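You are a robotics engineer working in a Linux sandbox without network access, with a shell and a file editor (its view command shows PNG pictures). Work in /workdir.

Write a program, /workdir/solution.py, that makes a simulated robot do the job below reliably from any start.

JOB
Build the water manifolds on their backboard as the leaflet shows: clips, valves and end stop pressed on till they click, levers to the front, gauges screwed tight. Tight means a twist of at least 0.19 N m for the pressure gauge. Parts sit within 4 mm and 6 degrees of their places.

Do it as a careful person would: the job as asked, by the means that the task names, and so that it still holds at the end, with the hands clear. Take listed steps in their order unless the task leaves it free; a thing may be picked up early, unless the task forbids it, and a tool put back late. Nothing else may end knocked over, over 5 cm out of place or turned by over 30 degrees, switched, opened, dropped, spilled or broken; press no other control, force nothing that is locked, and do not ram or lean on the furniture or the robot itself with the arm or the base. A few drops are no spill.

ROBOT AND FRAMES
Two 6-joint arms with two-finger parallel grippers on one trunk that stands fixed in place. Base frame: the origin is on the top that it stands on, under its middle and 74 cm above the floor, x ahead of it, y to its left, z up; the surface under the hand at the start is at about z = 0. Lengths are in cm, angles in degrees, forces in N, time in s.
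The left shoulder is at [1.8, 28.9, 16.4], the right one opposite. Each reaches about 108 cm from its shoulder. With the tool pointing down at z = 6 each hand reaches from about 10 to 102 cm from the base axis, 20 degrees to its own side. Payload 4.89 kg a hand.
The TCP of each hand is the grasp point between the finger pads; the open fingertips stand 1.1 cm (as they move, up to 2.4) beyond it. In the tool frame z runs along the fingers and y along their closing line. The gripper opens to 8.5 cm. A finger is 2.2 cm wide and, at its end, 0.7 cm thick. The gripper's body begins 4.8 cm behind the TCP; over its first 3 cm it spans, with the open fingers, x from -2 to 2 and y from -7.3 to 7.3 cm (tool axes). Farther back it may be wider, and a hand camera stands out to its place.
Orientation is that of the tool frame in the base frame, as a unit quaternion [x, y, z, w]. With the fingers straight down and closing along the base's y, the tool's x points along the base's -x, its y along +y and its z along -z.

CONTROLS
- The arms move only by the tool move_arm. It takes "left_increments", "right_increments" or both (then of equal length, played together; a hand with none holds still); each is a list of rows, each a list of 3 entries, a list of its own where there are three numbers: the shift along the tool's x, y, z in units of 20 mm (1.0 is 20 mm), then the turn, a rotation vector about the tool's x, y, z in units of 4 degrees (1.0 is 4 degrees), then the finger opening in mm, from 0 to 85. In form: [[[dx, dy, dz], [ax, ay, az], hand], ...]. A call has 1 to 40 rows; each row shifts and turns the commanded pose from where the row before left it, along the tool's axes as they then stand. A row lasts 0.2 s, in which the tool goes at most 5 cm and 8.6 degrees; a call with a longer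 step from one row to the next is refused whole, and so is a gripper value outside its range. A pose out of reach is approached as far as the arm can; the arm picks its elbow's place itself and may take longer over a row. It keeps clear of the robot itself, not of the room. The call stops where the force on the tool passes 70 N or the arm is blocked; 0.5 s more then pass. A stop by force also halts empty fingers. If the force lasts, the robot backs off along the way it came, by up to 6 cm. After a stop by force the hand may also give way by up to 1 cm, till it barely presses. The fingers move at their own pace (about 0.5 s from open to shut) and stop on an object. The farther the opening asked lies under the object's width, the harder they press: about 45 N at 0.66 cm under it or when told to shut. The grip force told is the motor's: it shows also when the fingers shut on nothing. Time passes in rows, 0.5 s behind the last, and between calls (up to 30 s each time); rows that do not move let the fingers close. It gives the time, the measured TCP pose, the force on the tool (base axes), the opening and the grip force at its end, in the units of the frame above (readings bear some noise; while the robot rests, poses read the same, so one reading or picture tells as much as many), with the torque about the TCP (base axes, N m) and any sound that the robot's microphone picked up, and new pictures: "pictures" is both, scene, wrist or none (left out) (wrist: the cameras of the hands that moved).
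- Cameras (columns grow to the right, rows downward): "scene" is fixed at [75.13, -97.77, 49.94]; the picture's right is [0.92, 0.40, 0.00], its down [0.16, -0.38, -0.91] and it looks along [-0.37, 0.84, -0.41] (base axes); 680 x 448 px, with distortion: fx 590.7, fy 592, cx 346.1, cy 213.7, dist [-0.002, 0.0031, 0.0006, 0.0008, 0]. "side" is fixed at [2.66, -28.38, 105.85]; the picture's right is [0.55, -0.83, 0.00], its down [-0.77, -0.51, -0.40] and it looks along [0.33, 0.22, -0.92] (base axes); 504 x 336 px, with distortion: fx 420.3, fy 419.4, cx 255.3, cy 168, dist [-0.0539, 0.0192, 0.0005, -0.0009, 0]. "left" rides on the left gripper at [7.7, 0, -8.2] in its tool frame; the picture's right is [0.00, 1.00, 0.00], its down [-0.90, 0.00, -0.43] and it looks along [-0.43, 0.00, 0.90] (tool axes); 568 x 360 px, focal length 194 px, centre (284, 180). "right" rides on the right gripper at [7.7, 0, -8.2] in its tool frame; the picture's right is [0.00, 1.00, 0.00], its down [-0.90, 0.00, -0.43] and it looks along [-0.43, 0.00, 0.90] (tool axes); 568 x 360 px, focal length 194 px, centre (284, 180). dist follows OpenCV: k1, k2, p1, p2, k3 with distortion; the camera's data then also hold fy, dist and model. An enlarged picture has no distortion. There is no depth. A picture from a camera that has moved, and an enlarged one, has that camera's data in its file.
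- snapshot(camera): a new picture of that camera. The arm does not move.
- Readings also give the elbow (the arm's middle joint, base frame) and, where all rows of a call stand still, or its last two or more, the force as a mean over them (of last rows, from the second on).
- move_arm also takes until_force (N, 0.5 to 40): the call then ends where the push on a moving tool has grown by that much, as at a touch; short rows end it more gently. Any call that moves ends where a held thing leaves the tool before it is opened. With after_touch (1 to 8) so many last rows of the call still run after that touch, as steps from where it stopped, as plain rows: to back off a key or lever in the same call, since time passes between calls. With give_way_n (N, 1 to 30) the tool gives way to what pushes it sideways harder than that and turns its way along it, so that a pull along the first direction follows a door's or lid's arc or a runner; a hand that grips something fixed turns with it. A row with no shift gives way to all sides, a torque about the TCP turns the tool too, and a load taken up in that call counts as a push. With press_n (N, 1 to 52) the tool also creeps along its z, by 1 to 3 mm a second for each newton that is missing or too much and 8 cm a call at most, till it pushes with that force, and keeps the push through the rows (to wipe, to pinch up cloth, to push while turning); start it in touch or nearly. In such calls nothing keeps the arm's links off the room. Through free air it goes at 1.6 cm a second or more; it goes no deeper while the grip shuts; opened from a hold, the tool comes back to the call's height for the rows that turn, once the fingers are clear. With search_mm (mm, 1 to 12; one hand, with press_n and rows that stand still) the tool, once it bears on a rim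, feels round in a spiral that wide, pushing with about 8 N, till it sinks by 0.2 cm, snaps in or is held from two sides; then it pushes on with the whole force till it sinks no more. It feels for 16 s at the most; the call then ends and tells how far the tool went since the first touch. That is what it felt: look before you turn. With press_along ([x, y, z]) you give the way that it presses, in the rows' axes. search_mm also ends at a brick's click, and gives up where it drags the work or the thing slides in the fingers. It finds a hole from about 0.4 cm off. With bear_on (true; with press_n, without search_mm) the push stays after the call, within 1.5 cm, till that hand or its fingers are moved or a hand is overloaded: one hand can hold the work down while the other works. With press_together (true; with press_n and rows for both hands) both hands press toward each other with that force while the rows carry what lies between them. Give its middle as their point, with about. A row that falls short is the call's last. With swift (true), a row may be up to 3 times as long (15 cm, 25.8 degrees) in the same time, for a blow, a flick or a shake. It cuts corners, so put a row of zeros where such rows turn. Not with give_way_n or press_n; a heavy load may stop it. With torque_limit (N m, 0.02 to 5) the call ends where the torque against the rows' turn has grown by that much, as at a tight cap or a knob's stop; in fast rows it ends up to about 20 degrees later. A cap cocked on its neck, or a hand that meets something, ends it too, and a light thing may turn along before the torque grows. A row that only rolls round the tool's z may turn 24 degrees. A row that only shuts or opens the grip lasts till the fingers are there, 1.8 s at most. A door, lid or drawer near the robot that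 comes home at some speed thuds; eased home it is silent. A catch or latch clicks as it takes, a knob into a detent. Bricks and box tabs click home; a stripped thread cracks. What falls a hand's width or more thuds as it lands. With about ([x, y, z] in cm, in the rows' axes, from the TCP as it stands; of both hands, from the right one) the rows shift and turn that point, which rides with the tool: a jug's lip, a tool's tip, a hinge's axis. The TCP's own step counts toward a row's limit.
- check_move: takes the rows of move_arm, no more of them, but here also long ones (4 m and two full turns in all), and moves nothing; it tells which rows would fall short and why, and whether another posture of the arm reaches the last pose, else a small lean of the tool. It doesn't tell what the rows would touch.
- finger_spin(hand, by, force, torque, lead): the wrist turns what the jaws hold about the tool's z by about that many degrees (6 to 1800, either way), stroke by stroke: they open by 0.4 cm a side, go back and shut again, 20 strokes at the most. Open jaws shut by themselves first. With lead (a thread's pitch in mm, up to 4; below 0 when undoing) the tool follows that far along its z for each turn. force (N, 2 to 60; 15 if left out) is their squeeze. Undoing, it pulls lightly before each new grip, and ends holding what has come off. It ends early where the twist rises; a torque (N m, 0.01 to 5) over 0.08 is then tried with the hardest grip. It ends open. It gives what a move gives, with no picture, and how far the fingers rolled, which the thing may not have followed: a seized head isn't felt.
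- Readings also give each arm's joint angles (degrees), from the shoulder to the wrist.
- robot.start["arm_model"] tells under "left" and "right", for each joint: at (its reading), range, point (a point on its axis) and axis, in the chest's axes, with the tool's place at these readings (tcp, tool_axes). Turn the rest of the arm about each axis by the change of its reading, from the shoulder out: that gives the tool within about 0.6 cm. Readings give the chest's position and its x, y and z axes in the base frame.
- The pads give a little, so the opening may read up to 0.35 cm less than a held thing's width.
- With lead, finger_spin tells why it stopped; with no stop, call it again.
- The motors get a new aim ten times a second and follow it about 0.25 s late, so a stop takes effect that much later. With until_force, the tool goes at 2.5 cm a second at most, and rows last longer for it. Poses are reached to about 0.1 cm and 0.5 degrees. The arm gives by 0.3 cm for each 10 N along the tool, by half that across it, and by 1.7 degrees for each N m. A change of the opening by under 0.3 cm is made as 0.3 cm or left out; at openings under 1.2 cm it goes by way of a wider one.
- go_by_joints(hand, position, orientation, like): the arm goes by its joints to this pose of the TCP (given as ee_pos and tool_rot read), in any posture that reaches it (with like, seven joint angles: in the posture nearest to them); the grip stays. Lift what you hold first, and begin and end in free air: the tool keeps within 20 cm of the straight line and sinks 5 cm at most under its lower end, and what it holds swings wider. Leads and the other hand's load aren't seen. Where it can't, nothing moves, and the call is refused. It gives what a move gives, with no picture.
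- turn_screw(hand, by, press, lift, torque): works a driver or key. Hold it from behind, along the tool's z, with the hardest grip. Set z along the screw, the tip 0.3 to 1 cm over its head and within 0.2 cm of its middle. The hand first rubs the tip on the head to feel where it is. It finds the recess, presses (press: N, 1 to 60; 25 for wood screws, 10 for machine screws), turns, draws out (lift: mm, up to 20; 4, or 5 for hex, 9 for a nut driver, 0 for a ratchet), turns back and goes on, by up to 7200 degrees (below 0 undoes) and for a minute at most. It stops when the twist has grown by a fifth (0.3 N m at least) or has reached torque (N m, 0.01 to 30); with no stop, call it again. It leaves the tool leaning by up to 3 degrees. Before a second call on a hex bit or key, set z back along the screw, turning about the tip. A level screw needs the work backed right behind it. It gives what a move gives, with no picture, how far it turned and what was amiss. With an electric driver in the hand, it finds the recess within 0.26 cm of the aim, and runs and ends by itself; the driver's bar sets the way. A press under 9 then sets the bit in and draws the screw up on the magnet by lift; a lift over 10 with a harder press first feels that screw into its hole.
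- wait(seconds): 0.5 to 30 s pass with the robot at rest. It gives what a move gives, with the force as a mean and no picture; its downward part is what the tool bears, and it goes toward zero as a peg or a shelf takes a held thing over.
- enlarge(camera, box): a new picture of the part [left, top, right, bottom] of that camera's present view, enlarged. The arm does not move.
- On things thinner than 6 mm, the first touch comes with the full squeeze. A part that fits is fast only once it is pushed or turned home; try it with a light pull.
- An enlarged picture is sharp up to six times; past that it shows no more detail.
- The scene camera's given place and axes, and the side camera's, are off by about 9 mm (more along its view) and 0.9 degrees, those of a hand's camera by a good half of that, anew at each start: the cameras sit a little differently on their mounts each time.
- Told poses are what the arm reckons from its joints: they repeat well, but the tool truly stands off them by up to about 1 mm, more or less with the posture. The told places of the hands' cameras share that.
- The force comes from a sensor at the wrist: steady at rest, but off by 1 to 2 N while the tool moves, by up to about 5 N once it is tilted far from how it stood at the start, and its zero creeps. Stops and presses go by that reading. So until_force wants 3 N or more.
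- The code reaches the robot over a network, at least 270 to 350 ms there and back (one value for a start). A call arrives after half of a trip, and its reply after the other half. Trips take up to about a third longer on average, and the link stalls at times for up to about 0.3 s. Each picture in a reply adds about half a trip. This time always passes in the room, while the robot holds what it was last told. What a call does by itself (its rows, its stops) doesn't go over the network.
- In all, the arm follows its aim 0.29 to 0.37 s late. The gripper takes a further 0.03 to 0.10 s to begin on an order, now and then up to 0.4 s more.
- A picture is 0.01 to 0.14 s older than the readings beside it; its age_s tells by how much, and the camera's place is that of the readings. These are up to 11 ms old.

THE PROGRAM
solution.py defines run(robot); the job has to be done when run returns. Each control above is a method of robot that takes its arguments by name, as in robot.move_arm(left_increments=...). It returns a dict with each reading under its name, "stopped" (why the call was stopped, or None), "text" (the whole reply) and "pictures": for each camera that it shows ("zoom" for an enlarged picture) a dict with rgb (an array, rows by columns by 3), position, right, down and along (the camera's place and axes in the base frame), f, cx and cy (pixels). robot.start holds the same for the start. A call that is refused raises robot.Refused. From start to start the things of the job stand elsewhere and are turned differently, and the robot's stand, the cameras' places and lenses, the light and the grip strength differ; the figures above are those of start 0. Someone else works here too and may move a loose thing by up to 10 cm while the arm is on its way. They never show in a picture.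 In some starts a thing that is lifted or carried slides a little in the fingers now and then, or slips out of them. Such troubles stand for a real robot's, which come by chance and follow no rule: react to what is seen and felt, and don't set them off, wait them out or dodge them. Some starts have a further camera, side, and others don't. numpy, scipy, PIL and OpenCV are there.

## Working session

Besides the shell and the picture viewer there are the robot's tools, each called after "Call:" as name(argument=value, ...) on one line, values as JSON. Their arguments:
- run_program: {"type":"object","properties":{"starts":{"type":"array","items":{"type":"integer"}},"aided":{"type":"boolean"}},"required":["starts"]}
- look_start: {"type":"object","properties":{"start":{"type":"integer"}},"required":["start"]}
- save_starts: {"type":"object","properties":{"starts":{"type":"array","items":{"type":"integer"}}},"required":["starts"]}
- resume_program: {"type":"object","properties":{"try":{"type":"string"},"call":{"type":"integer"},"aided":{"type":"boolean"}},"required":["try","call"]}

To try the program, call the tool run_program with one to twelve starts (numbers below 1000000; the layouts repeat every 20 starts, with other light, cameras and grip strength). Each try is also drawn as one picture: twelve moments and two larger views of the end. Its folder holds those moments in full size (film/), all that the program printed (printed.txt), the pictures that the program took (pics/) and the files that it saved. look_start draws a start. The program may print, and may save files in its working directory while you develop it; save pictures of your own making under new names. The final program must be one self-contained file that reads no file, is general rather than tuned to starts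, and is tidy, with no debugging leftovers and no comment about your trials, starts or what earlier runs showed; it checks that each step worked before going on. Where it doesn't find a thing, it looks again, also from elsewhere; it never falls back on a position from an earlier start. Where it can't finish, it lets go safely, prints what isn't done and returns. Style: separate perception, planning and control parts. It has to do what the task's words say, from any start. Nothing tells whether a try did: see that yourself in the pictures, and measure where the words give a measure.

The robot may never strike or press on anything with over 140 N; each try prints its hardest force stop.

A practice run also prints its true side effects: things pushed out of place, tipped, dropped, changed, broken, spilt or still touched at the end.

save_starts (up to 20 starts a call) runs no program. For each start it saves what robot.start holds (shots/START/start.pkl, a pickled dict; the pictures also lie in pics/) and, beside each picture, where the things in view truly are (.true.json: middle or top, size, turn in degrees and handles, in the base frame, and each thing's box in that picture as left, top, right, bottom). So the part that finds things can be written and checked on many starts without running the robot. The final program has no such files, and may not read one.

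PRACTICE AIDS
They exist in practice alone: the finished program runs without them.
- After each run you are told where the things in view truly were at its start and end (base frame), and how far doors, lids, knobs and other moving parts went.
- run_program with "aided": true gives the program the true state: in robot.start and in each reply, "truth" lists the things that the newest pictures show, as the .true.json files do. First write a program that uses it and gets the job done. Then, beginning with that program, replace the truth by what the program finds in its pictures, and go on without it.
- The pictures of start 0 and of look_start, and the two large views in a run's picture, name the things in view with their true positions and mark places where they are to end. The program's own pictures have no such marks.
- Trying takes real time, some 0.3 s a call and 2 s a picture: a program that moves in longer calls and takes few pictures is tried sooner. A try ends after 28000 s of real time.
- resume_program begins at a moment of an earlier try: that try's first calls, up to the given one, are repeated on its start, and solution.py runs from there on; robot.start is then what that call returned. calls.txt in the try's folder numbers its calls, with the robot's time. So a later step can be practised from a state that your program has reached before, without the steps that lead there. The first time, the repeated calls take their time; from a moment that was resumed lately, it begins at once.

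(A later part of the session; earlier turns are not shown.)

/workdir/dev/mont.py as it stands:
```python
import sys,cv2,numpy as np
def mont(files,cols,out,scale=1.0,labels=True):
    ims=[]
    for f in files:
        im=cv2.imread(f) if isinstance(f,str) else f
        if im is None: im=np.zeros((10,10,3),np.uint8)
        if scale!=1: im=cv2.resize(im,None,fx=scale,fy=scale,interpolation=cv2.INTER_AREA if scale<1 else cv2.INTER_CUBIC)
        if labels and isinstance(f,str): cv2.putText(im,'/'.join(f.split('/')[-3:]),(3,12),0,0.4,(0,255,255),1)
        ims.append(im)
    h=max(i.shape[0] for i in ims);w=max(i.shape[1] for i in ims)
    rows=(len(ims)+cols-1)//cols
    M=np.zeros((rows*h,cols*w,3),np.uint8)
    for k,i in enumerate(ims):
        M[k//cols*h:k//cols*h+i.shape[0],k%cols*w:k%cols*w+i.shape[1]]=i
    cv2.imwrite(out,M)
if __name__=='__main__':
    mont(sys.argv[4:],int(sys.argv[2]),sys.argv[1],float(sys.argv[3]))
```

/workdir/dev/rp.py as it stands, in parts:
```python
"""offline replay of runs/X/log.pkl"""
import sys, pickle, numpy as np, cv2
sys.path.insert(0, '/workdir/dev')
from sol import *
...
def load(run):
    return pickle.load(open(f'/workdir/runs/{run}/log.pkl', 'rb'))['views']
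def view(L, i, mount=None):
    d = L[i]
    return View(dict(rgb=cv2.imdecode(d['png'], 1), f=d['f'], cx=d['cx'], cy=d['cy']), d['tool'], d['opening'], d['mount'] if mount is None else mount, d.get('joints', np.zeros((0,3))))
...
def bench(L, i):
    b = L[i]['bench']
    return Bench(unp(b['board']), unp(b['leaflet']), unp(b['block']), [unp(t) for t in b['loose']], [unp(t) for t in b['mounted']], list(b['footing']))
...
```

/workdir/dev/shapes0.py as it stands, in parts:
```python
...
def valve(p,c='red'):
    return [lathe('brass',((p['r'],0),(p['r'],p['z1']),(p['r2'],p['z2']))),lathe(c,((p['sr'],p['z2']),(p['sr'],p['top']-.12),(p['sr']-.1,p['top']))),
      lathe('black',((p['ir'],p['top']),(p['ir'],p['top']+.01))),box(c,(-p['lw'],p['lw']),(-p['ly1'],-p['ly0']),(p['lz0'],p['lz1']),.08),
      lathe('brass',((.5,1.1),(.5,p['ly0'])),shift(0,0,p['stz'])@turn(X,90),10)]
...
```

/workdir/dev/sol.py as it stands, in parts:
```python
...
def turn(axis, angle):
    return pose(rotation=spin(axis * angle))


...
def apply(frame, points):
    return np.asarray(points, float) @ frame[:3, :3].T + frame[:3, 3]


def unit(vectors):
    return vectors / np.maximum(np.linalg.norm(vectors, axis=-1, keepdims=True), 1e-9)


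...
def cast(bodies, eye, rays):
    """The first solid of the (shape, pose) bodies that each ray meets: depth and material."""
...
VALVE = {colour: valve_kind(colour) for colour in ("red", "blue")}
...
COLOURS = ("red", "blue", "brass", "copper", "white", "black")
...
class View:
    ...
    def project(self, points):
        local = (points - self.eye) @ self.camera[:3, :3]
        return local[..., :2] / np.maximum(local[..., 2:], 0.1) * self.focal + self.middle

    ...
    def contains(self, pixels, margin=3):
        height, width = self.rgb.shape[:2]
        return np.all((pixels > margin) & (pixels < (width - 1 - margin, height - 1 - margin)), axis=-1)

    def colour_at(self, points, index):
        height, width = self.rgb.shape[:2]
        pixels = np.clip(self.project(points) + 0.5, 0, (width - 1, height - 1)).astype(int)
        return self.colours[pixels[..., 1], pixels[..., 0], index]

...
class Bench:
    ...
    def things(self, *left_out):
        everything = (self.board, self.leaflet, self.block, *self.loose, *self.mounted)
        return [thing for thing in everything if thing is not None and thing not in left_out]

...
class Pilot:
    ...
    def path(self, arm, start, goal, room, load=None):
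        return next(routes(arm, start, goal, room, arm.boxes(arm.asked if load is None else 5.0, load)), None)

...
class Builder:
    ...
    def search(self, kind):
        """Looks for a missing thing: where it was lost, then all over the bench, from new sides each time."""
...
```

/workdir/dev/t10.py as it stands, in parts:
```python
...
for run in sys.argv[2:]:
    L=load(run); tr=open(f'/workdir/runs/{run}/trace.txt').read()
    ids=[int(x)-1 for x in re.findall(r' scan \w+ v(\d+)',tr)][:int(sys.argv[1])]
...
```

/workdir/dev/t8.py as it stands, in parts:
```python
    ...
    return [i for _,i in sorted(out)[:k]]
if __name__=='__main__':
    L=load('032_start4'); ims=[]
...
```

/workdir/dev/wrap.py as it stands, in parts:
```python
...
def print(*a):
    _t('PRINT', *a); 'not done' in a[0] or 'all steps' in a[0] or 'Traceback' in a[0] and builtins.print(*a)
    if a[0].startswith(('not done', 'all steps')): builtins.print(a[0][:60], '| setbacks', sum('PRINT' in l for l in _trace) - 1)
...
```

```bash
cd /workdir && cat dev/ed.py; ls runs | grep -E "^04[0-4]|^03[6-9]" | wc -l; python3 - <<'E'
import sys; sys.path.insert(0,'dev')
from ed import *
E
cat > /tmp/lever.py <<'E'
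import sys,re,glob,os; sys.path.insert(0,'/workdir/dev')
from rp import *
from multiprocessing import Pool
LEVER = np.array([(x, -1.95, z) for x in (-0.4, 0, 0.4) for z in np.linspace(2.9, 6.7, 8)])
ROLLS = np.arange(-180,180,10)
def ev(view, valve, others):
    points = np.vstack([apply(valve.pose @ turn(Z, roll), LEVER) for roll in ROLLS])
    offsets = points - view.eye
    depth, behind = cast([(valve.kind.shape[:3], valve.pose), *view.robot, *(o.body for o in others)], view.eye, unit(offsets))
    colour = valve.kind.anchor[1][0]
    telling = (depth > np.linalg.norm(offsets,axis=1)) & (behind != colour) & view.contains(view.project(points))
    return (telling * (view.colour_at(points, COLOURS.index(colour)) - 0.5)).reshape(len(ROLLS), -1).mean(1)
def one(run):
    out=[]
    try: L=load(run)
    except Exception: return out
    lines=open(f'/workdir/runs/{run}/trace.txt').read().split('\n')
    for k,l in enumerate(lines):
        m=re.search(r'(scan \w+|seat|REVIEW) v(\d+)',l)
        if not m: continue
        n=int(m[2]); kind=m[1][:4]
        if n+1>=len(L) and kind!='REVI': continue
        b=bench(L,min(n+1,len(L)-1)); vs=[view(L,n-1),view(L,n)]
        valves=[t for t in b.loose+b.mounted if t.kind in VALVE.values()]
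        if kind=='scan':
            m2=re.search(r'inspect \w+ valve c=\[([^\]]*)\]',lines[k+1])
            if not m2: continue
            c=np.array(m2[1].split(),float); valves=[t for t in valves if np.linalg.norm(t.centre-c)<.3]
        if kind=='seat':
            valves=[t for t in b.mounted[-1:] if t.kind in VALVE.values()]
        for t in valves:
            e=np.mean([ev(v,t,b.things(t)) for v in vs],0)
            e2=np.mean([ev(v,t,[b.board,b.leaflet]) for v in vs],0)
            far=np.abs(ROLLS)>=40
            out.append((run,n,kind,round(t.lean),e[18],e[far].max(),ROLLS[e.argmax()],e2[18],e2[far].max(),ROLLS[e2.argmax()],t.score,t.kind.name))
    return out
if __name__=='__main__':
    runs=[os.path.basename(r) for r in sorted(glob.glob('/workdir/runs/0[34]*')) if os.path.exists(r+'/log.pkl') and int(os.path.basename(r)[:3])>=33]
    R=sum(Pool(os.cpu_count()).map(one,runs),[])
    import pickle; pickle.dump(R,open('/tmp/lever.pkl','wb'))
    print(len(runs),len(R))
    for kind in ('scan','seat','REVI'):
        for up in (True,False):
            r=[x for x in R if x[2]==kind and (x[3]<10)==up]
            if not r: continue
            a=np.array([x[4:10] for x in r],float)
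            print(kind,'up' if up else 'lying',len(r),'true',np.percentile(a[:,0],[0,2,10,50]),'far',np.percentile(a[:,1],[50,90,98,100]),'margin',np.percentile(a[:,0]-a[:,1],[0,2,10,50]),'argmax',np.percentile(np.abs(a[:,2]),[90,98,100]),'| alone margin',np.percentile(a[:,3]-a[:,4],[0,2,10,50]))
    for x in R:
        if x[4]-x[5]<0.08: print(x[:4],np.round(x[4:11],2),x[11])
E
time OMP_NUM_THREADS=1 python3 /tmp/lever.py
```

```text
def sub(f,a,b):
    f='/workdir/dev/src/'+{'h':'00_head','m':'10_models','p':'20_perception','l':'30_planning','c':'40_control','j':'50_job','w':'../wrap'}[f]+'.py'
    s=open(f).read(); assert s.count(a)==1,(f,s.count(a),a); open(f,'w').write(s.replace(a,b))
def between(f,a,b,new):
    """replace from the start of a up to (not including) b; b None = end"""
    f='/workdir/dev/src/'+{'h':'00_head','m':'10_models','p':'20_perception','l':'30_planning','c':'40_control','j':'50_job','w':'../wrap'}[f]+'.py'
    s=open(f).read(); assert s.count(a)==1,(f,s.count(a),a); i=s.index(a); j=len(s) if b is None else s.index(b,i+1)
    open(f,'w').write(s[:i]+new+s[j:])
48
53 1113
scan up 259 true [-0.17 -0.1   0.05  0.34] far [-0.32 -0.19 -0.15  0.08] margin [-0.09  0.14  0.33  0.62] argmax [ 0. 20. 20.] | alone margin [-0.09  0.14  0.33  0.62]
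scan lying 61 true [0.18 0.19 0.33 0.48] far [0.07 0.28 0.48 0.5 ] margin [-0.21 -0.16  0.03  0.36] argmax [20. 20. 30.] | alone margin [-0.21 -0.16  0.03  0.36]
seat up 277 true [-0.02  0.13  0.27  0.4 ] far [-0.25 -0.12 -0.1  -0.08] margin [0.24 0.34 0.47 0.62] argmax [ 0.  0. 10.] | alone margin [0.26 0.35 0.48 0.66]
REVI up 497 true [-0.09  0.    0.    0.3 ] far [-0.14  0.    0.    0.08] margin [0.   0.   0.   0.54] argmax [180. 180. 180.] | alone margin [0.   0.   0.   0.52]
REVI lying 19 true [0. 0. 0. 0.] far [0.   0.18 0.28 0.28] margin [0. 0. 0. 0.] argmax [180. 180. 180.] | alone margin [0. 0. 0. 0.]
('033_start50', 53, 'REVI', 0) [   0.      0.   -180.      0.      0.   -180.      0.79] blue valve
('033_start50', 53, 'REVI', 0) [   0.      0.   -180.      0.      0.   -180.      0.76] blue valve
('033_start50', 53, 'REVI', 0) [   0.      0.   -180.      0.      0.   -180.      0.74] blue valve
('033_start50', 53, 'REVI', 0) [   0.      0.   -180.      0.      0.   -180.      0.72] red valve
('033_start50', 53, 'REVI', 0) [   0.      0.   -180.      0.      0.   -180.      0.73] red valve
('034_start57', 100, 'scan', 90) [  0.33   0.48 -20.     0.33   0.48 -20.     0.8 ] blue valve
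('034_start57', 105, 'scan', 90) [  0.27   0.48 -20.     0.27   0.48 -20.     0.8 ] blue valve
('034_start57', 110, 'scan', 90) [  0.33   0.47 -20.     0.33   0.47 -20.     0.81] blue valve
('034_start58', 58, 'REVI', 0) [   0.      0.   -180.      0.      0.   -180.      0.79] blue valve
('034_start58', 58, 'REVI', 0) [   0.      0.   -180.      0.      0.   -180.      0.78] blue valve
('034_start58', 58, 'REVI', 0) [   0.      0.   -180.      0.      0.   -180.      0.74] red valve
('034_start58', 58, 'REVI', 0) [   0.      0.   -180.      0.      0.   -180.      0.69] red valve
('034_start58', 58, 'REVI', 0) [   0.     0.  -180.     0.     0.  -180.     0.7] blue valve
('035_start63', 57, 'REVI', 0) [   0.      0.   -180.      0.      0.   -180.      0.79] blue valve
('035_start63', 57, 'REVI', 0) [   0.      0.   -180.      0.      0.   -180.      0.75] red valve
('035_start63', 57, 'REVI', 91) [   0.      0.   -180.      0.      0.   -180.      0.78] blue valve
('035_start63', 57, 'REVI', 0) [   0.      0.   -180.      0.      0.   -180.      0.84] blue valve
('035_start63', 57, 'REVI', 0) [   0.      0.   -180.      0.      0.   -180.      0.76] red valve
('035_start63', 71, 'REVI', 0) [   0.      0.   -180.      0.      0.   -180.      0.79] blue valve
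('035_start63', 71, 'REVI', 0) [   0.      0.   -180.      0.      0.   -180.      0.75] red valve
('035_start63', 71, 'REVI', 91) [   0.      0.   -180.      0.      0.   -180.      0.78] blue valve
('035_start63', 71, 'REVI', 0) [   0.      0.   -180.      0.      0.   -180.      0.84] blue valve
('035_start63', 71, 'REVI', 0) [   0.      0.   -180.      0.      0.   -180.      0.76] red valve
('035_start63', 85, 'REVI', 0) [   0.      0.   -180.      0.      0.   -180.      0.79] blue valve
('035_start63', 85, 'REVI', 0) [   0.      0.   -180.      0.      0.   -180.      0.75] red valve
('035_start63', 85, 'REVI', 91) [   0.      0.   -180.      0.      0.   -180.      0.78] blue valve
('035_start63', 85, 'REVI', 0) [   0.      0.   -180.      0.      0.   -180.      0.84] blue valve
('035_start63', 85, 'REVI', 0) [   0.      0.   -180.      0.      0.   -180.      0.76] red valve
('035_start63', 99, 'REVI', 0) [   0.      0.   -180.      0.      0.   -180.      0.79] blue valve
('035_start63', 99, 'REVI', 0) [   0.      0.   -180.      0.      0.   -180.      0.75] red valve
('035_start63', 99, 'REVI', 91) [   0.      0.   -180.      0.      0.   -180.      0.78] blue valve
('035_start63', 99, 'REVI', 0) [   0.      0.   -180.      0.      0.   -180.      0.84] blue valve
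('035_start63', 99, 'REVI', 0) [   0.      0.   -180.      0.      0.   -180.      0.76] red valve
('035_start63', 113, 'REVI', 0) [   0.      0.   -180.      0.      0.   -180.      0.79] blue valve
('035_start63', 113, 'REVI', 0) [   0.      0.   -180.      0.      0.   -180.      0.75] red valve
('035_start63', 113, 'REVI', 91) [   0.      0.   -180.      0.      0.   -180.      0.78] blue valve
('035_start63', 113, 'REVI', 0) [   0.      0.   -180.      0.      0.   -180.      0.84] blue valve
('035_start63', 113, 'REVI', 0) [   0.      0.   -180.      0.      0.   -180.      0.76] red valve
('035_start63', 127, 'REVI', 0) [   0.      0.   -180.      0.      0.   -180.      0.79] blue valve
('035_start63', 127, 'REVI', 0) [   0.      0.   -180.      0.      0.   -180.      0.75] red valve
('035_start63', 127, 'REVI', 91) [   0.      0.   -180.      0.      0.   -180.      0.78] blue valve
('035_start63', 127, 'REVI', 0) [   0.      0.   -180.      0.      0.   -180.      0.84] blue valve
('035_start63', 127, 'REVI', 0) [   0.      0.   -180.      0.      0.   -180.      0.76] red valve
('035_start64', 84, 'REVI', 0) [   0.      0.   -180.      0.      0.   -180.      0.77] blue valve
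('035_start64', 84, 'REVI', 0) [   0.      0.   -180.      0.      0.   -180.      0.79] blue valve
('035_start64', 84, 'REVI', 0) [   0.      0.   -180.      0.      0.   -180.      0.77] blue valve
('035_start71', 41, 'REVI', 0) [   0.      0.   -180.      0.      0.   -180.      0.79] red valve
('035_start71', 41, 'REVI', 0) [   0.      0.   -180.      0.      0.   -180.      0.78] blue valve
('035_start71', 41, 'REVI', 0) [   0.      0.   -180.      0.      0.   -180.      0.77] blue valve
('035_start71', 41, 'REVI', 0) [   0.      0.   -180.      0.      0.   -180.      0.74] red valve
('035_start71', 55, 'REVI', 0) [   0.      0.   -180.      0.      0.   -180.      0.79] red valve
('035_start71', 55, 'REVI', 0) [   0.      0.   -180.      0.      0.   -180.      0.78] blue valve
('035_start71', 55, 'REVI', 0) [   0.      0.   -180.      0.      0.   -180.      0.77] blue valve
('035_start71', 55, 'REVI', 0) [   0.      0.   -180.      0.      0.   -180.      0.74] red valve
('035_start71', 76, 'REVI', 0) [   0.      0.   -180.      0.      0.   -180.      0.79] red valve
('035_start71', 76, 'REVI', 0) [   0.      0.   -180.      0.      0.   -180.      0.78] blue valve
('035_start71', 76, 'REVI', 0) [   0.      0.   -180.      0.      0.   -180.      0.77] blue valve
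('035_start71', 76, 'REVI', 0) [   0.      0.   -180.      0.      0.   -180.      0.74] red valve
('035_start71', 122, 'REVI', 0) [   0.      0.   -180.      0.      0.   -180.      0.79] blue valve
('035_start71', 122, 'REVI', 0) [   0.      0.   -180.      0.      0.   -180.      0.77] blue valve
('035_start71', 122, 'REVI', 0) [   0.      0.   -180.      0.      0.   -180.      0.61] blue valve
('035_start71', 143, 'REVI', 0) [   0.      0.   -180.      0.      0.   -180.      0.79] blue valve
('035_start71', 143, 'REVI', 0) [   0.      0.   -180.      0.      0.   -180.      0.77] blue valve
('035_start71', 143, 'REVI', 0) [   0.      0.   -180.      0.      0.   -180.      0.61] blue valve
('035_start72', 44, 'REVI', 0) [   0.      0.   -180.      0.      0.   -180.      0.73] blue valve
('035_start72', 44, 'REVI', 0) [   0.      0.   -180.      0.      0.   -180.      0.75] red valve
('035_start72', 44, 'REVI', 0) [   0.      0.   -180.      0.      0.   -180.      0.79] blue valve
('035_start72', 44, 'REVI', 0) [   0.      0.   -180.      0.      0.   -180.      0.78] blue valve
('035_start72', 44, 'REVI', 88) [  0.35   0.28 -10.     0.35   0.28 -10.     0.82] red valve
('035_start72', 79, 'REVI', 0) [   0.      0.   -180.      0.      0.   -180.      0.73] blue valve
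('035_start72', 79, 'REVI', 0) [   0.      0.   -180.      0.      0.   -180.      0.75] red valve
('035_start72', 79, 'REVI', 0) [   0.      0.   -180.      0.      0.   -180.      0.79] blue valve
('035_start72', 79, 'REVI', 0) [   0.      0.   -180.      0.      0.   -180.      0.78] blue valve
('035_start72', 96, 'scan', 90) [  0.33   0.5  -30.     0.33   0.5  -30.     0.79] red valve
('035_start72', 101, 'scan', 90) [  0.33   0.4  -20.     0.33   0.4  -20.     0.78] red valve
('035_start72', 109, 'REVI', 0) [   0.      0.   -180.      0.      0.   -180.      0.79] blue valve
('035_start72', 109, 'REVI', 0) [   0.      0.   -180.      0.      0.   -180.      0.77] blue valve
('035_start72', 109, 'REVI', 0) [   0.      0.   -180.      0.      0.   -180.      0.76] blue valve
('035_start72', 117, 'scan', 90) [  0.42   0.39 -20.     0.42   0.39 -20.     0.76] red valve
('035_start72', 131, 'REVI', 0) [   0.      0.   -180.      0.      0.   -180.      0.79] blue valve
('035_start72', 131, 'REVI', 0) [   0.      0.   -180.      0.      0.   -180.      0.77] blue valve
('035_start72', 131, 'REVI', 0) [   0.      0.   -180.      0.      0.   -180.      0.76] blue valve
('035_start72', 147, 'REVI', 0) [   0.      0.   -180.      0.      0.   -180.      0.79] blue valve
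('035_start72', 147, 'REVI', 0) [   0.      0.   -180.      0.      0.   -180.      0.77] blue valve
('035_start72', 147, 'REVI', 0) [   0.      0.   -180.      0.      0.   -180.      0.76] blue valve
('035_start72', 193, 'REVI', 0) [   0.      0.   -180.      0.      0.   -180.      0.77] blue valve
('035_start72', 193, 'REVI', 0) [   0.      0.   -180.      0.      0.   -180.      0.81] blue valve
('035_start72', 193, 'REVI', 0) [   0.      0.   -180.      0.      0.   -180.      0.75] blue valve
('035_start72', 230, 'REVI', 88) [   0.      0.   -180.      0.      0.   -180.      0.82] blue valve
('035_start72', 232, 'scan', 91) [0.2  0.17 0.   0.2  0.17 0.   0.89] blue valve
('037_start63', 36, 'REVI', 0) [   0.      0.   -180.      0.      0.   -180.      0.74] blue valve
('037_start63', 36, 'REVI', 0) [   0.      0.   -180.      0.      0.   -180.      0.72] blue valve
('037_start63', 36, 'REVI', 0) [   0.      0.   -180.      0.      0.   -180.      0.78] red valve
('037_start63', 36, 'REVI', 0) [   0.      0.   -180.      0.      0.   -180.      0.84] red valve
('037_start63', 36, 'REVI', 93) [   0.     0.  -180.     0.     0.  -180.     0.7] blue valve
('037_start63', 48, 'REVI', 0) [   0.      0.   -180.      0.      0.   -180.      0.74] blue valve
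('037_start63', 48, 'REVI', 0) [   0.      0.   -180.      0.      0.   -180.      0.72] blue valve
('037_start63', 48, 'REVI', 0) [   0.      0.   -180.      0.      0.   -180.      0.78] red valve
('037_start63', 48, 'REVI', 0) [   0.      0.   -180.      0.      0.   -180.      0.84] red valve
('037_start63', 48, 'REVI', 93) [   0.     0.  -180.     0.     0.  -180.     0.7] blue valve
('037_start63', 54, 'REVI', 0) [   0.      0.   -180.      0.      0.   -180.      0.74] blue valve
('037_start63', 54, 'REVI', 0) [   0.      0.   -180.      0.      0.   -180.      0.72] blue valve
('037_start63', 54, 'REVI', 0) [   0.      0.   -180.      0.      0.   -180.      0.78] red valve
('037_start63', 54, 'REVI', 0) [   0.      0.   -180.      0.      0.   -180.      0.84] red valve
('037_start63', 54, 'REVI', 93) [   0.     0.  -180.     0.     0.  -180.     0.7] blue valve
('037_start63', 90, 'REVI', 0) [   0.      0.   -180.      0.      0.   -180.      0.74] blue valve
('037_start63', 90, 'REVI', 0) [   0.      0.   -180.      0.      0.   -180.      0.72] blue valve
('037_start63', 90, 'REVI', 0) [   0.      0.   -180.      0.      0.   -180.      0.84] red valve
('037_start63', 90, 'REVI', 93) [   0.     0.  -180.     0.     0.  -180.     0.7] blue valve
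('037_start63', 90, 'REVI', 0) [   0.      0.   -180.      0.      0.   -180.      0.77] red valve
('037_start63', 118, 'REVI', 0) [   0.      0.   -180.      0.      0.   -180.      0.72] blue valve
('037_start63', 118, 'REVI', 0) [   0.      0.   -180.      0.      0.   -180.      0.69] blue valve
('037_start63', 118, 'REVI', 0) [   0.      0.   -180.      0.      0.   -180.      0.73] red valve
('037_start63', 118, 'REVI', 93) [   0.      0.   -180.      0.      0.   -180.      0.73] blue valve
('037_start63', 118, 'REVI', 0) [   0.      0.   -180.      0.      0.   -180.      0.79] red valve
('037_start63', 130, 'REVI', 0) [   0.      0.   -180.      0.      0.   -180.      0.72] blue valve
('037_start63', 130, 'REVI', 0) [   0.      0.   -180.      0.      0.   -180.      0.69] blue valve
('037_start63', 130, 'REVI', 0) [   0.      0.   -180.      0.      0.   -180.      0.73] red valve
('037_start63', 130, 'REVI', 93) [   0.      0.   -180.      0.      0.   -180.      0.73] blue valve
('037_start63', 130, 'REVI', 0) [   0.      0.   -180.      0.      0.   -180.      0.79] red valve
('037_start63', 139, 'REVI', 0) [   0.      0.   -180.      0.      0.   -180.      0.72] blue valve
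('037_start63', 139, 'REVI', 0) [   0.      0.   -180.      0.      0.   -180.      0.69] blue valve
('037_start63', 139, 'REVI', 0) [   0.      0.   -180.      0.      0.   -180.      0.73] red valve
('037_start63', 139, 'REVI', 93) [   0.      0.   -180.      0.      0.   -180.      0.73] blue valve
('037_start63', 139, 'REVI', 0) [   0.      0.   -180.      0.      0.   -180.      0.79] red valve
('038_start201', 92, 'scan', 0) [-0.    0.08 20.   -0.    0.08 20.    0.81] blue valve
('038_start202', 108, 'REVI', 0) [   0.      0.   -180.      0.      0.   -180.      0.74] blue valve
('038_start202', 119, 'REVI', 90) [   0.      0.   -180.      0.      0.   -180.      0.78] blue valve
('038_start202', 134, 'REVI', 89) [   0.      0.   -180.      0.      0.   -180.      0.78] blue valve
('038_start204', 88, 'scan', 0) [-0.11 -0.16 20.   -0.11 -0.16 20.    0.67] blue valve
('038_start206', 61, 'REVI', 0) [   0.      0.   -180.      0.      0.   -180.      0.74] blue valve
('038_start206', 61, 'REVI', 0) [   0.      0.   -180.      0.      0.   -180.      0.73] blue valve
('038_start206', 61, 'REVI', 0) [   0.     0.  -180.     0.     0.  -180.     0.8] red valve
('038_start206', 61, 'REVI', 0) [   0.      0.   -180.      0.      0.   -180.      0.78] red valve
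('038_start206', 61, 'REVI', 0) [   0.      0.   -180.      0.      0.   -180.      0.78] red valve
('038_start206', 61, 'REVI', 0) [   0.      0.   -180.      0.      0.   -180.      0.69] blue valve
('041_start215', 51, 'REVI', 0) [   0.      0.   -180.      0.      0.   -180.      0.77] red valve
('041_start215', 51, 'REVI', 0) [   0.      0.   -180.      0.      0.   -180.      0.77] blue valve
('041_start215', 51, 'REVI', 0) [   0.      0.   -180.      0.      0.   -180.      0.77] blue valve
('041_start215', 51, 'REVI', 0) [   0.      0.   -180.      0.      0.   -180.      0.76] red valve
('041_start215', 51, 'REVI', 0) [   0.      0.   -180.      0.      0.   -180.      0.73] blue valve
('041_start217', 93, 'scan', 90) [ 0.21  0.14 20.    0.21  0.14 20.    0.78] blue valve
('044_start238', 39, 'REVI', 0) [   0.      0.   -180.      0.      0.   -180.      0.84] red valve
('044_start238', 39, 'REVI', 0) [   0.      0.   -180.      0.      0.   -180.      0.76] blue valve
('044_start238', 39, 'REVI', 0) [   0.      0.   -180.      0.      0.   -180.      0.73] red valve
('044_start238', 39, 'REVI', 0) [   0.     0.  -180.     0.     0.  -180.     0.7] blue valve
('044_start238', 39, 'REVI', 0) [   0.      0.   -180.      0.      0.   -180.      0.76] blue valve
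('044_start238', 41, 'REVI', 0) [   0.      0.   -180.      0.      0.   -180.      0.84] red valve
('044_start238', 41, 'REVI', 0) [   0.      0.   -180.      0.      0.   -180.      0.76] blue valve
('044_start238', 41, 'REVI', 0) [   0.      0.   -180.      0.      0.   -180.      0.73] red valve
('044_start238', 41, 'REVI', 0) [   0.     0.  -180.     0.     0.  -180.     0.7] blue valve
('044_start238', 41, 'REVI', 0) [   0.      0.   -180.      0.      0.   -180.      0.76] blue valve
('044_start238', 43, 'REVI', 0) [   0.      0.   -180.      0.      0.   -180.      0.84] red valve
('044_start238', 43, 'REVI', 0) [   0.      0.   -180.      0.      0.   -180.      0.76] blue valve
('044_start238', 43, 'REVI', 0) [   0.      0.   -180.      0.      0.   -180.      0.73] red valve
('044_start238', 43, 'REVI', 0) [   0.     0.  -180.     0.     0.  -180.     0.7] blue valve
('044_start238', 43, 'REVI', 0) [   0.      0.   -180.      0.      0.   -180.      0.76] blue valve
('044_start238', 45, 'REVI', 0) [   0.      0.   -180.      0.      0.   -180.      0.84] red valve
('044_start238', 45, 'REVI', 0) [   0.      0.   -180.      0.      0.   -180.      0.76] blue valve
('044_start238', 45, 'REVI', 0) [   0.      0.   -180.      0.      0.   -180.      0.73] red valve
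('044_start238', 45, 'REVI', 0) [   0.     0.  -180.     0.     0.  -180.     0.7] blue valve
('044_start238', 45, 'REVI', 0) [   0.      0.   -180.      0.      0.   -180.      0.76] blue valve
('044_start238', 47, 'REVI', 0) [   0.      0.   -180.      0.      0.   -180.      0.84] red valve
('044_start238', 47, 'REVI', 0) [   0.      0.   -180.      0.      0.   -180.      0.76] blue valve
('044_start238', 47, 'REVI', 0) [   0.      0.   -180.      0.      0.   -180.      0.73] red valve
('044_start238', 47, 'REVI', 0) [   0.     0.  -180.     0.     0.  -180.     0.7] blue valve
('044_start238', 47, 'REVI', 0) [   0.      0.   -180.      0.      0.   -180.      0.76] blue valve
('044_start238', 49, 'REVI', 0) [   0.      0.   -180.      0.      0.   -180.      0.84] red valve
('044_start238', 49, 'REVI', 0) [   0.      0.   -180.      0.      0.   -180.      0.76] blue valve
('044_start238', 49, 'REVI', 0) [   0.      0.   -180.      0.      0.   -180.      0.73] red valve
('044_start238', 49, 'REVI', 0) [   0.     0.  -180.     0.     0.  -180.     0.7] blue valve
('044_start238', 49, 'REVI', 0) [   0.      0.   -180.      0.      0.   -180.      0.76] blue valve
real	0m16.847s
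user	0m27.878s
sys	0m3.947s
```

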